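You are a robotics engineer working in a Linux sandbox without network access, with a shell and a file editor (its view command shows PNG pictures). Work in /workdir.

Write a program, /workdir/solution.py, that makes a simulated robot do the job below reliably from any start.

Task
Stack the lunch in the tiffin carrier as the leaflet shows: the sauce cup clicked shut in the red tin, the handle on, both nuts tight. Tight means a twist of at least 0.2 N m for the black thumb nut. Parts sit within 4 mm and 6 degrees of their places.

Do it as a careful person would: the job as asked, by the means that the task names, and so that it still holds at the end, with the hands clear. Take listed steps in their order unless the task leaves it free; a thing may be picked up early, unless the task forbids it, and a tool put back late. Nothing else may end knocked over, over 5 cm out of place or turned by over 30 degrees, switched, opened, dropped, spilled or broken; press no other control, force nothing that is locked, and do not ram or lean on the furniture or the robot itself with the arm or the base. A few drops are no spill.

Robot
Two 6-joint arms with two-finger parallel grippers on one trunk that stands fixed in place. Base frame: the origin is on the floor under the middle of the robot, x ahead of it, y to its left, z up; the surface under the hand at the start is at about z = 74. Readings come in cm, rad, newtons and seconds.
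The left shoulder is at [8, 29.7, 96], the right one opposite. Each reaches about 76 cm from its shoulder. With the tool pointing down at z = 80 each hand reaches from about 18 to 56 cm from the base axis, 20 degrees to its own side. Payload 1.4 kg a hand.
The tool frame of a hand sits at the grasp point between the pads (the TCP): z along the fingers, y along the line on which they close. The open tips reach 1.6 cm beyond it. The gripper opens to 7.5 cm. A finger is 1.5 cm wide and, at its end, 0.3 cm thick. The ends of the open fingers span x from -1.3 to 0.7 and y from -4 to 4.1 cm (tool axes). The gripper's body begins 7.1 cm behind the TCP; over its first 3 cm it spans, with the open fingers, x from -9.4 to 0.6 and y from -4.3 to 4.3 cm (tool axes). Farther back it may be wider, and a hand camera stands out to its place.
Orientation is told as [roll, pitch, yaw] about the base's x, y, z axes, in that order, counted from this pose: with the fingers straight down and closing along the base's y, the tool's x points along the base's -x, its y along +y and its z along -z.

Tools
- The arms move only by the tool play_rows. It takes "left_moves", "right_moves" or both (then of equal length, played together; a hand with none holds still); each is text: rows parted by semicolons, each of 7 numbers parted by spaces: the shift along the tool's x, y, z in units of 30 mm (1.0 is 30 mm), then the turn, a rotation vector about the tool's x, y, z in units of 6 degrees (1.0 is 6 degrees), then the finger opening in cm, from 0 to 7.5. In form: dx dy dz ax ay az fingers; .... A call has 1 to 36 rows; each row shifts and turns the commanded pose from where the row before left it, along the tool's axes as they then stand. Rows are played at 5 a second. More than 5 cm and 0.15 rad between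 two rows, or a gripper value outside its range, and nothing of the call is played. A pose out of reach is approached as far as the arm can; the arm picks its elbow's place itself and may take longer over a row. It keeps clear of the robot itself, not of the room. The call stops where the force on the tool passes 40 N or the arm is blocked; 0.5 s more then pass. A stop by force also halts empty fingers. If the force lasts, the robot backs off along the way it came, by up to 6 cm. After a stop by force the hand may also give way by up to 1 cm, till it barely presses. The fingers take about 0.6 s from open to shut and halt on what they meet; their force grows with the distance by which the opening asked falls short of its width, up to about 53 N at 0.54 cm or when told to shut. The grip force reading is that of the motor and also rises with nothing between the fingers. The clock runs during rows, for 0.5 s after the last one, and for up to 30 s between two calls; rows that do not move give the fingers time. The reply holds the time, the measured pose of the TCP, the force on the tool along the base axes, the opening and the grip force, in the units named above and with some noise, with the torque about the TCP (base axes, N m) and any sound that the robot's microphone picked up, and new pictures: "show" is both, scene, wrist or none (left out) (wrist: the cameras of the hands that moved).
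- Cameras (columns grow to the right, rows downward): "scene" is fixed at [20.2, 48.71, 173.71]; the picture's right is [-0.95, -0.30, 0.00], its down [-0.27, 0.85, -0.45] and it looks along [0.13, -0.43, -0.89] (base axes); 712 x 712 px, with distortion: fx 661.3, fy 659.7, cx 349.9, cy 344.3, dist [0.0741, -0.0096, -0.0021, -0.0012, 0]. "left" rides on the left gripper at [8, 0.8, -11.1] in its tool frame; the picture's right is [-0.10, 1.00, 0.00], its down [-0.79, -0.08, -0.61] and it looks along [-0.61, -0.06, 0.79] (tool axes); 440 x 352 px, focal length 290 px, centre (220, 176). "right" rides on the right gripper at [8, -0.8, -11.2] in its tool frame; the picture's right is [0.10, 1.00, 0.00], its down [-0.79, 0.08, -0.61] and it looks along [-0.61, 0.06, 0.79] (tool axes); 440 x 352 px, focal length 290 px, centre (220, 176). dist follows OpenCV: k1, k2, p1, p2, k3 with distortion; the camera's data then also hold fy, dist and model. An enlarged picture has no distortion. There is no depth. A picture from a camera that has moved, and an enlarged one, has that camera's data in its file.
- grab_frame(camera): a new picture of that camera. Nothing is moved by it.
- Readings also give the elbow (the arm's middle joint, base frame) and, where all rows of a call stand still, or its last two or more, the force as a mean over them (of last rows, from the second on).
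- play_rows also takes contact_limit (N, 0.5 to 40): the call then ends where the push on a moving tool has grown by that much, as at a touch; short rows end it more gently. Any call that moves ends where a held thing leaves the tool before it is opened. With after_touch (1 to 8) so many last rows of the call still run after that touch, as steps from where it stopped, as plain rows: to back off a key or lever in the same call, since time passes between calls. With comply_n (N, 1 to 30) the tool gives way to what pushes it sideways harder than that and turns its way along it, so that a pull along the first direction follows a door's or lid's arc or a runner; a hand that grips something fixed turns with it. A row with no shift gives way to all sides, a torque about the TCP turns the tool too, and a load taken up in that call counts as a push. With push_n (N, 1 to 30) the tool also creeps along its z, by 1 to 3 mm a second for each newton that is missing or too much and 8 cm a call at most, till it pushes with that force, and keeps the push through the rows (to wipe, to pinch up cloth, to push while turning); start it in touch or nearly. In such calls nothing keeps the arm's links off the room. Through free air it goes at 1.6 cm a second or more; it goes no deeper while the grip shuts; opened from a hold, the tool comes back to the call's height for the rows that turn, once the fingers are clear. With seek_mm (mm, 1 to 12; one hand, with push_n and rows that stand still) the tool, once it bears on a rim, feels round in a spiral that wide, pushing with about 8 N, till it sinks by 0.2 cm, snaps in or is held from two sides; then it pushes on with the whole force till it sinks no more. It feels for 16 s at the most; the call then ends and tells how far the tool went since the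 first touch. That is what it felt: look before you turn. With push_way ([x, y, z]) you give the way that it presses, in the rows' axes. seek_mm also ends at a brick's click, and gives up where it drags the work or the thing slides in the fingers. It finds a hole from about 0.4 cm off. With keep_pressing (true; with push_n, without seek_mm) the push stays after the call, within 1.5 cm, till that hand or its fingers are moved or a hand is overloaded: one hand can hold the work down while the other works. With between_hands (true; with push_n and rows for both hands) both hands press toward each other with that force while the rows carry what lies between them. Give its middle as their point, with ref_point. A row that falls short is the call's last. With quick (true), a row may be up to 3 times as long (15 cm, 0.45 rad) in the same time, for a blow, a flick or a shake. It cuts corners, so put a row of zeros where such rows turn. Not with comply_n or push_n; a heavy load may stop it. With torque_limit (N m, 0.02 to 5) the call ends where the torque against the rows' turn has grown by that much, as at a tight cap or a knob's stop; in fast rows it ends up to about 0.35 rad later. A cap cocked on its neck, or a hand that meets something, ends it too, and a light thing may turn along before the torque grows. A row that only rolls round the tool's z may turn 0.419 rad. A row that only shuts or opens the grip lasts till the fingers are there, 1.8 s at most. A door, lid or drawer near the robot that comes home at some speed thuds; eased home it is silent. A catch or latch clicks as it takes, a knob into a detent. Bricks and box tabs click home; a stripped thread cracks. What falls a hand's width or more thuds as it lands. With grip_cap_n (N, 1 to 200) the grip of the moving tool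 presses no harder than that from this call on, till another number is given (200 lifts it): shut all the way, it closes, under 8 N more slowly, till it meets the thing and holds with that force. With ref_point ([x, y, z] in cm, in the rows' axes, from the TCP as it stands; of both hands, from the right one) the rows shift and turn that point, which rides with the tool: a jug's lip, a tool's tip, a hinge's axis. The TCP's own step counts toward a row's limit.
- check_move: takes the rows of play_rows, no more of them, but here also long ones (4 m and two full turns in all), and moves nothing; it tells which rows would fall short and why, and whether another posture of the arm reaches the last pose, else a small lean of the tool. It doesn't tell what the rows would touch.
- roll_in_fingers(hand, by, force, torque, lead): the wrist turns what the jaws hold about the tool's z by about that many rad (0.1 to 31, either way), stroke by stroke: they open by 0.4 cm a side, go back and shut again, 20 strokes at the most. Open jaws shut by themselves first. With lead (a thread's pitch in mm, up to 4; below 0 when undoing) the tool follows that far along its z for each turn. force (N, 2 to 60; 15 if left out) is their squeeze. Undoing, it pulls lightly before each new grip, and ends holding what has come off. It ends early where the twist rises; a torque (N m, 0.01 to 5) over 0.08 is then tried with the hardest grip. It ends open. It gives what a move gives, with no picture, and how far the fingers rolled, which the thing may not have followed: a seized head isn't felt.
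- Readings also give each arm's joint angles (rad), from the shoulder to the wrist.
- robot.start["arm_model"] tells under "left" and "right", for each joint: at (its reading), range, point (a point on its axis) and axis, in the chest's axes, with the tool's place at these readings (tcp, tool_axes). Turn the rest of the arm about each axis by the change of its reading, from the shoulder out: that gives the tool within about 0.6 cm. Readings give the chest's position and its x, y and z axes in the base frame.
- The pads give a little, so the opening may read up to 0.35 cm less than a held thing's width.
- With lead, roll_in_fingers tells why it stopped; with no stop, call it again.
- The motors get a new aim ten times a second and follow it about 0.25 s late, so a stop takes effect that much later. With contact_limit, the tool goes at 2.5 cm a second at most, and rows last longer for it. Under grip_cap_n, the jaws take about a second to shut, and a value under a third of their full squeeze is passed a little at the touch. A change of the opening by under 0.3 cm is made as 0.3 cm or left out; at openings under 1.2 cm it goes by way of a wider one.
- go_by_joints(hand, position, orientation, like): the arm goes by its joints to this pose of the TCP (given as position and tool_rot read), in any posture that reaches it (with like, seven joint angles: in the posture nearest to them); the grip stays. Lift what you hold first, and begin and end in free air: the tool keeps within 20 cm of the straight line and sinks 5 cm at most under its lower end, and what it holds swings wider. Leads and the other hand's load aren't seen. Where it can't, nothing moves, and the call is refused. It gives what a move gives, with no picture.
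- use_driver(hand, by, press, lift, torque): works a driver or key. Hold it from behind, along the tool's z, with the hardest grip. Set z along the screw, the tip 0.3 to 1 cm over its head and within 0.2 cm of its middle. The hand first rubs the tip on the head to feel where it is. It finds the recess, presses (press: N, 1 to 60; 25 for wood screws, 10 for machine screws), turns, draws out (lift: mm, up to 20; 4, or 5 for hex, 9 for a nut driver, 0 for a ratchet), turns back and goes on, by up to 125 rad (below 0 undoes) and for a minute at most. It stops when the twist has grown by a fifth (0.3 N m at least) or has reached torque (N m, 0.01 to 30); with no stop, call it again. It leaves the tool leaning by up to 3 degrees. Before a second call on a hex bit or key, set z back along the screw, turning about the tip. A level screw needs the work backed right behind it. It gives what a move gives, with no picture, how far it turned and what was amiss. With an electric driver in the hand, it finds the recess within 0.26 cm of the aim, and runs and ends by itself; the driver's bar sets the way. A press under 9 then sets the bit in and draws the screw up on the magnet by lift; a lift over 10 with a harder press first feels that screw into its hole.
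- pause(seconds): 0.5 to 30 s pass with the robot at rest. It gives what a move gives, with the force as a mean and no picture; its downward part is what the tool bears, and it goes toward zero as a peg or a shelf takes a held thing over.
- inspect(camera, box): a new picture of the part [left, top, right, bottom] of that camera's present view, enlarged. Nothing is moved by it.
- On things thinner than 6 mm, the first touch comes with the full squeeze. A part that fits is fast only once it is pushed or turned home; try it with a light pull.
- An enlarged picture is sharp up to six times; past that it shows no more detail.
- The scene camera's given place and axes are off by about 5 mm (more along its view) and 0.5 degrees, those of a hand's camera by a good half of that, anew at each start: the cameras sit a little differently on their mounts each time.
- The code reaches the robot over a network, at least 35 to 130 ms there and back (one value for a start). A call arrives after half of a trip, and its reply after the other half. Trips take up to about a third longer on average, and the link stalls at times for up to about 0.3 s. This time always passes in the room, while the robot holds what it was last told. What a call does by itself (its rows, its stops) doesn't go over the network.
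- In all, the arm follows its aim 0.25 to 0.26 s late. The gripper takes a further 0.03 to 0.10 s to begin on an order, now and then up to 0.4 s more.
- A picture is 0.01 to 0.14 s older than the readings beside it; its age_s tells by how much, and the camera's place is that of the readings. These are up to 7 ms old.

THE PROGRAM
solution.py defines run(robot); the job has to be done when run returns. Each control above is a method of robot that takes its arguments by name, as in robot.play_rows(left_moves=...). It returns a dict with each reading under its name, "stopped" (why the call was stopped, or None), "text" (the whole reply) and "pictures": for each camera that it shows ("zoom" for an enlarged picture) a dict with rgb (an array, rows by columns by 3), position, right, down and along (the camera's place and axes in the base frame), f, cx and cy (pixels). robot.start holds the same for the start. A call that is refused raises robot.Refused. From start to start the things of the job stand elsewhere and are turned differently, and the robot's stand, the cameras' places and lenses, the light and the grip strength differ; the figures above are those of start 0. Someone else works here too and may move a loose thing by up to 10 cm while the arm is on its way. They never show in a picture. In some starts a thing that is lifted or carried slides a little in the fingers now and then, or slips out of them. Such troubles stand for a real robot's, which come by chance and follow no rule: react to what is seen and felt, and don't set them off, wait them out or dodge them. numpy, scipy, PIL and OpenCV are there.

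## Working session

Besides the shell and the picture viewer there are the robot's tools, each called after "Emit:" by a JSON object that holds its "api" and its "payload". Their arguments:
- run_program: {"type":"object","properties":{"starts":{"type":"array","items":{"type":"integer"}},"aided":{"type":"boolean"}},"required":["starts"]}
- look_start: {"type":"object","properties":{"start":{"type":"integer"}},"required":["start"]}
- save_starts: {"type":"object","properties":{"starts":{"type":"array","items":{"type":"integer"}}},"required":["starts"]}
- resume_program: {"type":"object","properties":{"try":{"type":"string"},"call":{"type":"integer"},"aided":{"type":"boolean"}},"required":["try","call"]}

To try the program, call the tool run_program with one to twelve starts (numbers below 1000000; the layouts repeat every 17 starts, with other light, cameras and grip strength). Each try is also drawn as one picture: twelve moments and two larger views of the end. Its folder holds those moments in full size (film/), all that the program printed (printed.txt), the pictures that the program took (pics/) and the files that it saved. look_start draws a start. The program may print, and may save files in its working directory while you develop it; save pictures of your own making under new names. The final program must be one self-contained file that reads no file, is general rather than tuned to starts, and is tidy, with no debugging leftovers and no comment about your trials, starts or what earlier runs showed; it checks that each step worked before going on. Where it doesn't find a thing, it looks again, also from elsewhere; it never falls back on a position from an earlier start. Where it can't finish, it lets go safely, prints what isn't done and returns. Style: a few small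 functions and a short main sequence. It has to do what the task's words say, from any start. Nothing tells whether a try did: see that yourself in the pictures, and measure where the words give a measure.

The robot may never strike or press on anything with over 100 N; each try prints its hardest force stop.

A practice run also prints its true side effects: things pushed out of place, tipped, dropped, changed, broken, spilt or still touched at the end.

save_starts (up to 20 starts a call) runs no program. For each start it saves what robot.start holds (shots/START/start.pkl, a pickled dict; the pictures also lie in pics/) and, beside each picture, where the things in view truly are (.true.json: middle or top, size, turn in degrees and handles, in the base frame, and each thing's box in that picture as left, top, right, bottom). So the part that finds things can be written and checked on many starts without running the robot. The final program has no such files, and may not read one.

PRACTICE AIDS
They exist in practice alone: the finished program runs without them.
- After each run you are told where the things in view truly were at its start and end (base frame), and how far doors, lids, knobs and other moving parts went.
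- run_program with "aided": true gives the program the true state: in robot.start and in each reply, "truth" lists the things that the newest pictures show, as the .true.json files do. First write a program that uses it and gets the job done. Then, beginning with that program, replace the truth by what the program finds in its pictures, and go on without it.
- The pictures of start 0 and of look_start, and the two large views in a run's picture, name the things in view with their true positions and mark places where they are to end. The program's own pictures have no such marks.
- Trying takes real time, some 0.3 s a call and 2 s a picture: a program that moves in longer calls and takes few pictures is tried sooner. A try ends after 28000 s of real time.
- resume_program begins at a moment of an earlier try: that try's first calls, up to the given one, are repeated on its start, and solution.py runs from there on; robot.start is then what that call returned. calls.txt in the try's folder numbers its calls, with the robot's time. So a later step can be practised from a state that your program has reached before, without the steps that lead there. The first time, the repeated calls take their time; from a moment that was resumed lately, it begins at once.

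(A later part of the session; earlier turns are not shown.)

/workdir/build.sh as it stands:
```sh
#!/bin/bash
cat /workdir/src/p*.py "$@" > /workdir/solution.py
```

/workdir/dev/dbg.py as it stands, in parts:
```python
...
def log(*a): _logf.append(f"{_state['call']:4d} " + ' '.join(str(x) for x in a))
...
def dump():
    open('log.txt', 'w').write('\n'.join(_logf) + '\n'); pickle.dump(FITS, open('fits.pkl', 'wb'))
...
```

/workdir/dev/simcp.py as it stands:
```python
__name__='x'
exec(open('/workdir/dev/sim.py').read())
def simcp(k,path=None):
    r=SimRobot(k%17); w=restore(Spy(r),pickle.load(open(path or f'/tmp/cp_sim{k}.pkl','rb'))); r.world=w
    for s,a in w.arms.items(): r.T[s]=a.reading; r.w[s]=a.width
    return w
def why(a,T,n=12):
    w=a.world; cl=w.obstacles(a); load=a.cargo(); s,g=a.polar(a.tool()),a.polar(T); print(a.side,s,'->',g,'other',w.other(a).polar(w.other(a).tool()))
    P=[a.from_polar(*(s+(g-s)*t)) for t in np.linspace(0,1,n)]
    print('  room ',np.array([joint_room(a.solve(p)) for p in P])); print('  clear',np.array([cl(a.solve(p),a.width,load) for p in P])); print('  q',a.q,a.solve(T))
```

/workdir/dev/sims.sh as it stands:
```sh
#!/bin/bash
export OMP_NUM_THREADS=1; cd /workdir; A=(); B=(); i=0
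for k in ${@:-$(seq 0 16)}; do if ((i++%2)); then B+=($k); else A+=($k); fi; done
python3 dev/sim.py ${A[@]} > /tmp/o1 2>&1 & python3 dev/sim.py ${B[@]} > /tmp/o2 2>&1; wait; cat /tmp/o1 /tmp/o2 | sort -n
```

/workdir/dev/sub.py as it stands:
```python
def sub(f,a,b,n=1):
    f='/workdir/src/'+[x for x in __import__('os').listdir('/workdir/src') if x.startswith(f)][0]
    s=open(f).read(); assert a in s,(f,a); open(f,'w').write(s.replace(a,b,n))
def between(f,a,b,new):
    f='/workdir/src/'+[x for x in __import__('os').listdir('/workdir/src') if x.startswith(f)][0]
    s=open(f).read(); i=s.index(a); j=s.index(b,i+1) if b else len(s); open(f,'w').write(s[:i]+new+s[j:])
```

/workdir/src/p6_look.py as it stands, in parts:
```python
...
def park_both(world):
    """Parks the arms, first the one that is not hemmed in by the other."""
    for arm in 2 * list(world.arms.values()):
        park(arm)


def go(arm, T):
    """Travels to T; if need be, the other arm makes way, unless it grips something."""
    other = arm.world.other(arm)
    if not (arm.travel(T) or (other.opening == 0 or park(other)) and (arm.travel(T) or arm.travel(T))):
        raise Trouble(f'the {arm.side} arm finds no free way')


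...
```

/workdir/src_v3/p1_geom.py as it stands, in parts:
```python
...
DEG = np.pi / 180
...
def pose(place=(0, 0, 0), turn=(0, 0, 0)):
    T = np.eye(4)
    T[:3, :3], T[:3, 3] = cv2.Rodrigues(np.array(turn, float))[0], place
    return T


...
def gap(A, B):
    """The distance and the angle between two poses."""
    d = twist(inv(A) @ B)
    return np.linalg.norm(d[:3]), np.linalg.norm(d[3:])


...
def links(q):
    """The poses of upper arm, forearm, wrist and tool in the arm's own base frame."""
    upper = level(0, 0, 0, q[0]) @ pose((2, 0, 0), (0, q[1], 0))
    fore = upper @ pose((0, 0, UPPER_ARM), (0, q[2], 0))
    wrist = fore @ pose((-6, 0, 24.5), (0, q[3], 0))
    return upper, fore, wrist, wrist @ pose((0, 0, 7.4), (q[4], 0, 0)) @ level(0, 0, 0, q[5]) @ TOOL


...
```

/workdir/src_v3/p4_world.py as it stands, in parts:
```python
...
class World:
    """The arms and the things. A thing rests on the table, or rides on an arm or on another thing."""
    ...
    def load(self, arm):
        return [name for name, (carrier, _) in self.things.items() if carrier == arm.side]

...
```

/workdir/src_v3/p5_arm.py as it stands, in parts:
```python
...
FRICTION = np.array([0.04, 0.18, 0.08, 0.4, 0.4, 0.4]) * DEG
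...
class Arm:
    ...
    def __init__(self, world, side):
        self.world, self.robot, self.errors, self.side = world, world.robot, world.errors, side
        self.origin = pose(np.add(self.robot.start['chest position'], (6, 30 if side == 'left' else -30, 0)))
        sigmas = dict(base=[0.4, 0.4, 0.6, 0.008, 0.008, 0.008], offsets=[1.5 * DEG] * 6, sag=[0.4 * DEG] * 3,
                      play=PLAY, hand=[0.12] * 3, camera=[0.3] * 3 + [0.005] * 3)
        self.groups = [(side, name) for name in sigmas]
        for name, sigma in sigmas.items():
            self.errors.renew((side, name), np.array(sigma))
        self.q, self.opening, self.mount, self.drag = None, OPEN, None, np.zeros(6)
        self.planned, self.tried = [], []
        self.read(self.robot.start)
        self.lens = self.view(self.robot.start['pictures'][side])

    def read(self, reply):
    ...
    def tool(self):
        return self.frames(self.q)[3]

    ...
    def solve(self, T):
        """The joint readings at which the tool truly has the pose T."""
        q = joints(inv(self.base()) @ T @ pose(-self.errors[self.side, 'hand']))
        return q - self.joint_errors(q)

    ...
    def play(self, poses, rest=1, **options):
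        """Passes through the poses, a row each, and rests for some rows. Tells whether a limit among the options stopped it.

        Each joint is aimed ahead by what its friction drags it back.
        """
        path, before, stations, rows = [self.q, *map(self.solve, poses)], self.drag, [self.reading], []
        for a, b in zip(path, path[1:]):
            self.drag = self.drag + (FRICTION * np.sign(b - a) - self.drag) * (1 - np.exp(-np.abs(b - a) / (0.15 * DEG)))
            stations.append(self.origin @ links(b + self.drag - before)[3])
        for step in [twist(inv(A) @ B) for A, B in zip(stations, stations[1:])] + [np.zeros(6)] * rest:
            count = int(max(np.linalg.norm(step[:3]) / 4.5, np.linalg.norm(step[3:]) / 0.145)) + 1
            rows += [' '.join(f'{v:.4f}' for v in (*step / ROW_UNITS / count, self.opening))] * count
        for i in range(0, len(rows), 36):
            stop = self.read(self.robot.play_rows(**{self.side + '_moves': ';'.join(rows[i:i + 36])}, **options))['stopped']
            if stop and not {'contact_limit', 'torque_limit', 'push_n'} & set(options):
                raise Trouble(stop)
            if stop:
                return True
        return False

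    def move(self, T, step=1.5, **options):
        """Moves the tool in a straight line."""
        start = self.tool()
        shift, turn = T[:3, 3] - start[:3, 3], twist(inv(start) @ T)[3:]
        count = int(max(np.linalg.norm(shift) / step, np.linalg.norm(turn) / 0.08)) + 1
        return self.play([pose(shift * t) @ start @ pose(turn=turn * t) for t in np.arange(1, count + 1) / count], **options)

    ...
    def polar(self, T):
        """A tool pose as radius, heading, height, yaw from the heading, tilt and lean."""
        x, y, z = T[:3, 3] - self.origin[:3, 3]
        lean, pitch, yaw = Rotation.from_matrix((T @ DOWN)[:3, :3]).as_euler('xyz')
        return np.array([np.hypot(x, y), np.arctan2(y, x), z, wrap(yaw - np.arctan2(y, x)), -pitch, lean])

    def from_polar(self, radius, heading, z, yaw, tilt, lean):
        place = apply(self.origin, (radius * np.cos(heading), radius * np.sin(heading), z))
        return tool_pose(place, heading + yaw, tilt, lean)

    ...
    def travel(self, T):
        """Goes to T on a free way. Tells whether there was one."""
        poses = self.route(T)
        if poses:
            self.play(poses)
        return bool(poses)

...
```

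```bash
cd /workdir && cat > /tmp/e.py <<'EOF'
exec(open('/workdir/dev/sub.py').read())
sub('p5','''        self.planned, self.tried = [], []
''','''        self.friction, self.planned, self.tried = FRICTION, [], []
''',1)
sub('p5','''            self.drag = self.drag + (FRICTION * np.sign(b - a) - self.drag) * (1 - np.exp(-np.abs(b - a) / (0.15 * DEG)))
            stations.append(self.origin @ links(b + self.drag - before)[3])
''','''            self.drag = self.drag + (np.sign(b - a) - self.drag) * (1 - np.exp(-np.abs(b - a) / (0.15 * DEG)))
            stations.append(self.origin @ links(b + self.friction * (self.drag - before))[3])
''',1)
EOF
python3 /tmp/e.py; cat > dev/exp13.py <<'EOF'
import pickle
def run(robot):
    w=World(robot); arm=w.arms['left']; park_both(w); D=[]; rng=np.random.default_rng(0)
    posts=[(55,-0.98,3,0.2,0.5),(48,-0.9,5,0.0,0.5),(36,-0.8,6,0.6,0.2),(28,-0.3,6,-0.5,0.0),(42,-0.7,8,-0.9,0.35),(52,-0.6,6,0.9,0.5)]
    for k,p in enumerate(posts):
        T=arm.from_polar(*p)
        if not arm.travel(T): print('no way',k); continue
        for mode in (0,1):
            arm.friction=FRICTION; E=[]
            for i in range(12):
                G=pose(rng.normal(size=3)*0.12)@T@pose(turn=rng.normal(size=3)*0.004)
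                for j in range(3):
                    q0,b,goal=arm.q,arm.drag,arm.solve(G); arm.move(G); d,a=gap(arm.tool(),G); E.append(d+7*a)
                    D.append((k,mode,q0,goal,arm.q,b,arm.drag,arm.friction))
                    if mode: arm.friction=np.clip(arm.friction-0.1*(arm.q-goal)*(arm.drag-b),0,1.5*FRICTION)
            print(k,mode,np.round(np.median(E),2),np.round(np.percentile(E,90),2),np.degrees(arm.friction).round(2))
    pickle.dump(D,open('fr.pkl','wb'))
EOF
./build.sh dev/exp13.py
```

```text
(no output)
```

Emit:
{"api": "run_program", "payload": {"starts": [72,73], "aided": true}}

```text
start 72: the program crashed; ended at 15 s after 2 calls; force stops 0; side effects: none; picture: runs/026_start72/film.png
truly, at the start (base frame, cm): tiffin frame middle [34.9, -14.7, 83.6], turned -49.0 degrees; yellow rice tin middle [30.3, 11.0, 76.9], turned -90.0 degrees; green adobo tin middle [44.3, 11.0, 76.9], turned -90.0 degrees; red sauce tin middle [34.5, -52.2, 76.9], turned -94.0 degrees; sauce cup middle [28.3, 24.5, 75.8], turned 90.0 degrees; tiffin lid middle [48.4, -54.1, 75.9], turned 86.0 degrees; carrying handle middle [42.3, -38.7, 78.5], turned -4.0 degrees; sauce cup lid middle [36.3, 24.5, 74.9], turned 90.0 degrees; black thumb nut middle [42.1, 24.5, 75.2], turned 90.0 degrees; black thumb nut middle [47.6, 24.5, 75.2], turned 90.0 degrees; grey tray middle [37.3, 15.0, 74.7], turned -90.0 degrees
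truly, at the end (base frame, cm): tiffin frame middle [34.9, -14.7, 83.6], turned -49.0 degrees; yellow rice tin middle [30.3, 11.0, 76.9], turned -90.0 degrees; green adobo tin middle [44.3, 11.0, 76.9], turned -90.0 degrees; red sauce tin middle [34.5, -52.2, 76.9], turned -94.0 degrees; sauce cup middle [28.3, 24.5, 75.8], turned 90.0 degrees; tiffin lid middle [48.4, -54.1, 75.9], turned 86.0 degrees; carrying handle middle [42.3, -38.7, 78.5], turned -4.0 degrees; sauce cup lid middle [36.3, 24.5, 74.9], turned 90.0 degrees; black thumb nut middle [42.1, 24.5, 75.2], turned 90.0 degrees; black thumb nut middle [47.6, 24.5, 75.2], turned 90.0 degrees; brown tray middle [41.7, -48.7, 75.0], turned -94.0 degrees
Traceback (most recent call last):
  File "solution.py", line 1640, in run
    T=arm.from_polar(*p)
TypeError: Arm.from_polar() missing 1 required positional argument: 'lean'

start 73: the program crashed; ended at 9 s after 2 calls; force stops 0; side effects: none; picture: runs/026_start73/film.png
truly, at the start (base frame, cm): tiffin frame middle [44.8, -23.1, 83.6], turned -85.0 degrees; yellow rice tin middle [38.9, 2.8, 76.9], turned -91.0 degrees; green adobo tin middle [52.9, 2.7, 76.9], turned -91.0 degrees; red sauce tin middle [41.6, -55.8, 76.9], turned -84.0 degrees; sauce cup middle [37.1, 16.3, 75.8], turned 89.0 degrees; tiffin lid middle [55.2, -52.8, 75.9], turned 173.0 degrees; carrying handle middle [47.1, -41.1, 78.5], turned 6.0 degrees; sauce cup lid middle [45.1, 16.2, 74.9], turned 89.0 degrees; black thumb nut middle [50.9, 16.2, 75.2], turned 89.0 degrees; black thumb nut middle [56.4, 16.1, 75.2], turned 89.0 degrees; brown tray middle [48.2, -51.0, 75.0], turned -84.0 degrees; grey tray middle [46.0, 6.7, 74.7], turned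 -91.0 degrees
truly, at the end (base frame, cm): tiffin frame middle [44.8, -23.1, 83.6], turned -85.0 degrees; yellow rice tin middle [38.9, 2.8, 76.9], turned -91.0 degrees; green adobo tin middle [52.9, 2.7, 76.9], turned -91.0 degrees; red sauce tin middle [41.6, -55.8, 76.9], turned -84.0 degrees; sauce cup middle [37.1, 16.3, 75.8], turned 89.0 degrees; tiffin lid middle [55.2, -52.8, 75.9], turned 173.0 degrees; carrying handle middle [47.1, -41.1, 78.5], turned 6.0 degrees; sauce cup lid middle [45.1, 16.2, 74.9], turned 89.0 degrees; black thumb nut middle [50.9, 16.2, 75.2], turned 89.0 degrees; black thumb nut middle [56.4, 16.1, 75.2], turned 89.0 degrees; brown tray middle [48.2, -51.0, 75.0], turned -84.0 degrees
Traceback (most recent call last):
  File "solution.py", line 1640, in run
    T=arm.from_polar(*p)
TypeError: Arm.from_polar() missing 1 required positional argument: 'lean'
```

```bash
cd /workdir && sed -i 's/arm.from_polar(\*p)/arm.from_polar(*p,0)/' dev/exp13.py && ./build.sh dev/exp13.py
```

```text
(no output)
```

Emit:
{"api": "run_program", "payload": {"starts": [72], "aided": true}}

```text
start 72: the program ran to its end; ended at 404 s after 368 calls; force stops 0; side effects: none; picture: runs/027_start72/film.png
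truly, at the start (base frame, cm): tiffin frame middle [34.9, -14.7, 83.6], turned -49.0 degrees; yellow rice tin middle [30.3, 11.0, 76.9], turned -90.0 degrees; green adobo tin middle [44.3, 11.0, 76.9], turned -90.0 degrees; red sauce tin middle [34.5, -52.2, 76.9], turned -94.0 degrees; sauce cup middle [28.3, 24.5, 75.8], turned 90.0 degrees; tiffin lid middle [48.4, -54.1, 75.9], turned 86.0 degrees; carrying handle middle [42.3, -38.7, 78.5], turned -4.0 degrees; sauce cup lid middle [36.3, 24.5, 74.9], turned 90.0 degrees; black thumb nut middle [42.1, 24.5, 75.2], turned 90.0 degrees; black thumb nut middle [47.6, 24.5, 75.2], turned 90.0 degrees; grey tray middle [37.3, 15.0, 74.7], turned -90.0 degrees
truly, at the end (base frame, cm): tiffin frame middle [34.9, -14.7, 83.6], turned -49.0 degrees; yellow rice tin middle [30.3, 11.0, 76.9], turned -90.0 degrees; green adobo tin middle [44.3, 11.0, 76.9], turned -90.0 degrees; red sauce tin middle [34.5, -52.2, 76.9], turned -94.0 degrees; sauce cup middle [28.3, 24.5, 75.8], turned 90.0 degrees; tiffin lid middle [48.4, -54.1, 75.9], turned 86.0 degrees; carrying handle middle [42.3, -38.7, 78.5], turned -4.0 degrees; sauce cup lid middle [36.3, 24.5, 74.9], turned 90.0 degrees; black thumb nut middle [42.1, 24.5, 75.2], turned 90.0 degrees; black thumb nut middle [47.6, 24.5, 75.2], turned 90.0 degrees; grey tray middle [37.3, 15.0, 74.7], turned -90.0 degrees; brown tray middle [41.7, -48.7, 75.0], turned -94.0 degrees
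0 0 1.07 1.82 [0.04 0.18 0.08 0.4  0.4  0.4 ]
0 1 0.97 1.45 [0.06 0.   0.08 0.   0.55 0.6 ]
1 0 0.18 0.34 [0.04 0.18 0.08 0.4  0.4  0.4 ]
1 1 0.14 0.31 [0.02 0.16 0.04 0.44 0.54 0.45]
2 0 0.12 0.18 [0.04 0.18 0.08 0.4  0.4  0.4 ]
2 1 0.11 0.2 [0.02 0.15 0.06 0.43 0.44 0.52]
3 0 0.09 0.13 [0.04 0.18 0.08 0.4  0.4  0.4 ]
3 1 0.12 0.18 [0.06 0.24 0.12 0.54 0.51 0.52]
4 0 0.26 0.43 [0.04 0.18 0.08 0.4  0.4  0.4 ]
4 1 0.21 0.35 [0.06 0.27 0.12 0.6  0.52 0.5 ]
no way 5
```

```bash
cd /workdir && python3 - <<'EOF'
import pickle,numpy as np
np.set_printoptions(precision=2,suppress=True,linewidth=170)
D=pickle.load(open('runs/027_start72/fr.pkl','rb'))
for k in range(5):
    d=[x for x in D if x[0]==k][2:]
    q0,g,q,b,a,f=(np.array([x[i] for x in d]) for i in range(2,8))
    cmd=np.degrees(g-q0+f*(a-b)); got=np.degrees(q-q0); e=np.degrees(q-g); ch=a-b; want=np.degrees(g-q0)
    print(k,'q',q0[0],'rms e',np.sqrt((e**2).mean(0)))
    A=[np.linalg.lstsq(np.c_[cmd[:,j],ch[:,j]],got[:,j],rcond=None)[0] for j in range(6)]
    print('   gain',np.array(A)[:,0],'fric',-np.array(A)[:,1]/np.array(A)[:,0])
    if k in (0,4):
        for i in range(30,42): print('     want',want[i],'cmd',cmd[i],'got',got[i])
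EOF
```

```text
0 q [-1.    0.98  0.4   1.3  -0.1  -0.19] rms e [0.09 2.13 4.21 2.38 0.16 0.17]
   gain [0.79 0.18 0.2  0.16 0.75 0.75] fric [ 0.03 -2.24 -0.   -3.61  0.46  0.46]
     want [-0.01  1.27 -3.07  1.54 -0.11 -0.14] cmd [-0.01  1.27 -3.07  1.54 -0.11 -0.26] got [ 0.02 -1.43  1.28 -1.79  0.02 -0.02]
     want [ 0.23  2.78 -4.35  3.25 -0.4   0.33] cmd [ 0.29  2.78 -4.35  3.25 -0.4   0.98] got [ 0.14  1.44 -0.77  2.31 -0.6   0.32]
     want [ 0.1   1.33 -3.58  0.94  0.2   0.02] cmd [ 0.1   1.06 -3.58  0.18  0.79  0.03] got [ 0.16 -1.89  1.81 -2.42  0.23  0.04]
     want [-0.06  3.22 -5.39  3.36 -0.03 -0.02] cmd [-0.08  3.49 -5.39  4.12 -0.13 -0.11] got [-0.14  1.16  0.24  1.26 -0.14  0.07]
     want [-0.08  1.99 -5.63  1.98  0.2  -0.15] cmd [-0.1   1.66 -5.63  1.22  0.43 -0.55] got [ 0.06  0.13 -3.27 -1.04  0.13 -0.21]
     want [-0.14  1.86 -2.36  3.03  0.07  0.07] cmd [-0.16  1.86 -2.36  3.03  0.11  0.26] got [-0.24 -0.04  1.12  1.12  0.18  0.15]
     want [ 0.09  1.9  -3.48  1.91 -0.1  -0.09] cmd [ 0.13  1.9  -3.48  1.91 -0.48 -0.28] got [ 0.17  1.62 -2.74  1.79 -0.11 -0.07]
     want [ 0.1   0.29 -0.73  0.13  0.25 -0.33] cmd [ 0.12  0.29 -0.73  0.13  0.6  -0.54] got [-0.06  0.89 -0.73  1.08 -0.02 -0.38]
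     want [ 0.16 -0.6   0.   -0.95  0.27  0.05] cmd [ 0.18 -1.13  0.   -1.67  0.34  0.26] got [ 0.18 -1.63  1.02 -1.96  0.21 -0.13]
     want [-0.02  1.03 -1.02  1.01  0.06  0.18] cmd [-0.02  1.16 -1.02  1.33  0.07  0.56] got [ 0.08 -2.03  4.16 -2.78  0.35  0.19]
     want [-0.27  3.02 -5.18  3.67  0.05  0.49] cmd [-0.33  3.02 -5.18  3.67  0.05  0.65] got [-0.25  1.55 -1.31  2.42  0.15  0.66]
     want [-0.02  1.47 -3.87  1.25 -0.1  -0.17] cmd [-0.02  1.47 -3.87  1.25 -0.53 -0.69] got [-0.01  0.44 -0.92  0.48 -0.   -0.01]
1 q [-0.9   0.54  1.06  1.03  0.    0.01] rms e [0.08 0.25 0.54 0.35 0.15 0.1 ]
   gain [1.07 0.99 1.03 0.96 0.88 1.18] fric [0.05 0.22 0.05 0.5  0.48 0.5 ]
2 q [-0.78  0.35  1.24  1.39 -0.11 -0.57] rms e [0.08 0.18 0.31 0.2  0.11 0.15]
   gain [1.03 0.92 0.92 1.06 0.83 1.36] fric [0.03 0.15 0.02 0.48 0.45 0.54]
3 q [-0.36  0.19  1.45  1.49  0.    0.44] rms e [0.12 0.15 0.22 0.15 0.15 0.18]
   gain [1.12 1.14 1.06 1.17 0.97 1.35] fric [0.07 0.24 0.16 0.5  0.48 0.53]
4 q [-0.67  0.58  0.81  1.53  0.27  0.89] rms e [0.08 0.66 1.31 0.75 0.15 0.18]
   gain [1.22 0.22 0.28 0.16 0.7  0.91] fric [0.09 0.2  0.6  0.52 0.45 0.46]
     want [-0.    1.54 -2.24  1.31  0.04  0.19] cmd [-0.    1.54 -2.24  1.31  0.05  0.23] got [-0.15  0.98 -1.17  0.19  0.    0.02]
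     want [-0.34 -0.88  1.84 -0.81 -0.51 -0.78] cmd [-0.41 -1.24  2.   -1.6  -1.23 -1.56] got [-0.34 -0.02 -0.19 -0.02 -0.33 -0.76]
     want [ 0.01 -0.87  2.03 -0.79 -0.18 -0.02] cmd [ 0.01 -0.87  2.03 -0.79 -0.2  -0.02] got [ 0.04 -0.55  1.99 -0.3  -0.14 -0.08]
     want [-0.03 -0.32  0.03 -0.49 -0.05  0.06] cmd [-0.04 -0.32  0.03 -0.49 -0.05  0.34] got [-0.11 -0.04 -0.39 -0.21 -0.21  0.04]
     want [ 0.37  0.09 -0.26  0.62  0.25  0.87] cmd [ 0.44  0.26 -0.39  1.41  0.9   1.39] got [ 0.26 -0.06  0.09  0.03  0.13  0.85]
     want [ 0.12  0.15 -0.35  0.59  0.12  0.02] cmd [ 0.12  0.28 -0.39  0.61  0.2   0.02] got [ 0.23 -0.14  0.61  0.12  0.08  0.27]
     want [-0.12  0.29 -0.95  0.47  0.04 -0.26] cmd [-0.18  0.36 -0.96  0.47  0.05 -0.91] got [-0.14  0.11 -0.81  0.41  0.15 -0.27]
     want [ 0.05  0.76 -1.42  0.43  0.24 -0.05] cmd [ 0.06  0.77 -1.42  0.43  0.28 -0.08] got [-0.03 -0.03 -0.33 -0.04 -0.02 -0.35]
     want [ 0.07  0.79 -1.09  0.47  0.26  0.31] cmd [ 0.09  0.79 -1.09  0.47  0.27  0.9 ] got [ 0.09  0.23 -0.1   0.12  0.2   0.15]
     want [-0.01  0.56 -0.99  0.35  0.06  0.15] cmd [-0.02  0.56 -0.99  0.35  0.06  0.21] got [ 0.01 -0.16  0.28 -0.23  0.06 -0.02]
     want [-0.1  -0.15 -0.34  0.3  -0.14  0.16] cmd [-0.14 -0.42 -0.34  0.3  -0.66  0.19] got [-0.11  0.12 -0.44  0.2  -0.16  0.41]
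     want [ 0.01 -0.27  0.1   0.09  0.01 -0.24] cmd [ 0.01 -0.43  0.22  0.09  0.06 -0.91] got [ 0.15 -0.74  0.71 -0.12  0.11 -0.01]
```

```bash
cd /workdir && cat > /tmp/t6.py <<'EOF'
exec(open('/workdir/dev/simcp.py').read())
w=simcp(72,'/workdir/runs/024_start72/cp_trouble670.pkl'); a=w.arms['left']; print(a.q,a.polar(a.tool()))
import re
rows=[]
for f in sorted(glob.glob('runs/02[34]_start*/log.txt')):
    L=open(f).read().split('\n'); cur=None; go=None
    for l in L:
        m=re.match(r'\s*\d+ > go (\w+) \[(.*?)\]',l)
        if m: go=(m[1],np.array(m[2].split(),float))
        m=re.match(r'\s*\d+ > line_up Carry\(\S+ (\w+) tilt (\d+)\) (.*) (\S+) 0.060',l)
        if m: cur=[m[1],int(m[2]),m[3],0,[]]; continue
        if cur:
            m=re.match(r'\s*(\d+)\s+move (.) by \[(.*?)\] err \[(.*?)\]',l)
            if m: cur[4].append(np.linalg.norm(np.array(m[4].split(),float)))
            if ' miss ' in l: cur[3]+=1
            if '> descend' in l or 'TROUBLE' in l:
                r=np.linalg.norm(go[1][:2]-(6,30 if go[0]=='left' else -30)); rows.append((r,cur[1],cur[3],np.mean(cur[4]),cur[2],f[-10:-8])); cur=None
R=np.array([r[:4] for r in rows])
for lo,hi in ((0,35),(35,40),(40,45),(45,48),(48,51),(51,54),(54,70)):
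    k=(R[:,0]>=lo)&(R[:,0]<hi)
    if k.any(): print(lo,hi,k.sum(),'attempts',R[k,2].mean().round(1),R[k,2].max(),'err',R[k,3].mean().round(2),R[k,3].max().round(2))
print([(round(r[0]),r[1],r[2],round(float(r[3]),2),r[4],r[5]) for r in rows if r[2]>5 or r[3]>0.22])
EOF
python3 /tmp/t6.py
```

```text
[-0.97  0.92  0.58  1.15  0.06  0.09] [54.62 -0.99 -0.1  -0.05  0.49  0.  ]
0 35 49 attempts 2.6 5.0 err 0.11 0.16
35 40 45 attempts 2.7 5.0 err 0.11 0.19
40 45 70 attempts 2.7 7.0 err 0.13 0.19
45 48 22 attempts 3.3 8.0 err 0.14 0.21
48 51 13 attempts 4.0 8.0 err 0.17 0.27
51 54 8 attempts 3.0 8.0 err 0.19 0.26
54 70 4 attempts 5.0 10.0 err 0.26 0.34
[(47, 20, 8, 0.16, 'yellow tin', '55'), (55, 30, 7, 0.25, 'second nut', '55'), (49, 20, 7, 0.25, 'second nut', '57'), (53, 30, 1, 0.26, 'second nut', '59'), (50, 30, 5, 0.27, 'first nut', '60'), (53, 30, 8, 0.21, 'cap', '62'), (47, 20, 6, 0.12, 'green tin', '64'), (48, 20, 8, 0.18, 'cap', '64'), (55, 30, 2, 0.25, 'second nut', '64'), (43, 20, 6, 0.13, 'yellow tin', '67'), (44, 20, 6, 0.17, 'green tin', '68'), (49, 20, 6, 0.22, 'cap', '70'), (55, 30, 10, 0.34, 'second nut', '72'), (42, 20, 7, 0.17, 'red tin', '80'), (51, 20, 8, 0.21, 'cap', '82')]
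```

```bash
cd /workdir && cp src_v3/p5_arm.py src/p5_arm.py && diff -r src src_v3 | grep -c '^[<>]'; ./build.sh dev/dbg.py; dev/sims.sh > /tmp/simall.txt 2>&1; cat /tmp/simall.txt
```

```text
77
Still running in the background as job /tmp/bash_jobs.1000/257a5eeae8f7 (pid 8799).
```

```bash
cat /tmp/simall.txt
```

```text
0 ok yel:w 10 7 w gre:w 11 7 w red:w 7 6 cup:w 3 2 cap:w 3 2 lid:w 4 3 han:w 6 5 fir:w 3 3 sec:w 4 3 r25 l35 calls 493 t 117
1 ok yel:w 11 9 w gre:w 8 7 red:w 9 7 cup:w 3 2 cap:w 3 2 lid:w 7 3 han:w 7 6 fir:w 4 4 sec:w 4 3 l35 r32 calls 486 t 112
2 ok yel:w 11 9 w gre:w 8 7 red:w 4 4 cup:w 3 2 cap:w 3 2 lid:w 4 3 han:w 7 6 fir:w 4 3 sec:R w x 13 11 w l30 r31 calls 510 t 170
3 ok yel:w 11 9 w gre:w 5 5 red:w 5 5 cup:w 3 4 cap:w 3 3 lid:w 4 3 han:w 16 12 w fir:w 4 3 sec:R w x 13 11 w l27 r30 calls 512 t 161
4 ok yel:w 10 8 w gre:w 11 10 w red:w x 7 w cup:w 3 2 cap:w x 11 8 w lid:w 4 3 han:w 5 5 fir:w 7 6 sec:w 4 3 r24 l34 calls 502 t 124
5 ok yel:w 13 10 w gre:w 10 8 w red:w 10 9 w cup:w cup:w 3 4 cap:w 3 2 lid:w 4 3 han:w 6 5 fir:R w 4 4 sec:w 4 3 r20 l18 calls 508 t 140
6 ok yel:w 9 7 w gre:w 12 10 w red:w 8 7 cup:w 5 4 cap:w 3 2 lid:w 7 3 han:w 7 6 fir:w 4 3 sec:w 3 3 l34 r31 calls 490 t 132
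7 ok yel:w 10 7 w gre:w 9 8 w red:w 9 6 cup:w 3 2 cap:w 3 2 lid:w 6 4 han:w 14 10 w fir:w 4 3 sec:w 4 4 r32 l35 calls 492 t 136
8 ok yel:w 10 7 w gre:w 11 7 w red:w 8 6 cup:w 3 2 cap:w 3 2 lid:w 4 3 han:w 6 5 fir:w 5 4 sec:w 3 3 l35 r24 calls 486 t 106
9 ok yel:w x x yel:w 10 8 w gre:w 9 7 red:w 9 7 cup:w 3 2 cap:w 3 2 lid:w 4 3 han:w 15 11 w fir:R w 4 4 sec:w 4 3 r21 l29 calls 502 t 155
10 ok yel:w 10 8 w gre:w 8 7 red:w 9 7 cup:w 3 2 cap:w 4 3 lid:w 7 3 han:w 14 10 w fir:w 4 3 sec:w 4 3 r32 l35 calls 490 t 109
11 ok yel:w 13 11 w gre:w 11 9 w red:w 7 6 cup:w 3 2 cap:w 4 2 lid:w 5 3 han:w 15 11 w fir:R w x 13 11 w sec:w 4 3 r21 l28 calls 519 t 136
12 ok yel:w 11 9 w gre:w 8 7 red:w 9 7 cup:w 3 2 cap:w 3 2 lid:w 6 3 han:w 7 6 fir:w 4 4 sec:w 4 4 l35 r31 calls 485 t 111
13 ok yel:w 10 8 w gre:w 8 7 red:w x 7 w cup:w 3 2 cap:w x 11 8 w lid:w 4 3 han:w 5 5 fir:w 4 4 sec:w 5 4 l34 r24 calls 498 t 119
14 ok yel:w 11 9 w gre:w 9 7 w red:w 8 6 cup:w 3 3 cap:w 3 2 lid:w 4 3 han:w 13 10 w fir:R w 4 4 sec:w 4 3 r23 l32 calls 509 t 143
15 ok yel:w 10 7 w gre:w 8 6 red:w 8 7 cup:w 3 2 cap:w 3 2 lid:w 4 3 han:w 6 5 fir:w 4 3 sec:w 3 3 l35 r25 calls 488 t 108
16 ok yel:w 11 9 w gre:w 8 7 red:w 9 7 cup:w 3 2 cap:w 3 2 lid:w 5 4 han:w 7 6 fir:w 4 3 sec:w 4 4 r32 l35 calls 483 t 114
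```

```bash
cd /workdir && rm -rf src_v4 && cp -r src src_v4 && ./build.sh dev/dbg.py
```

```text
(no output)
```

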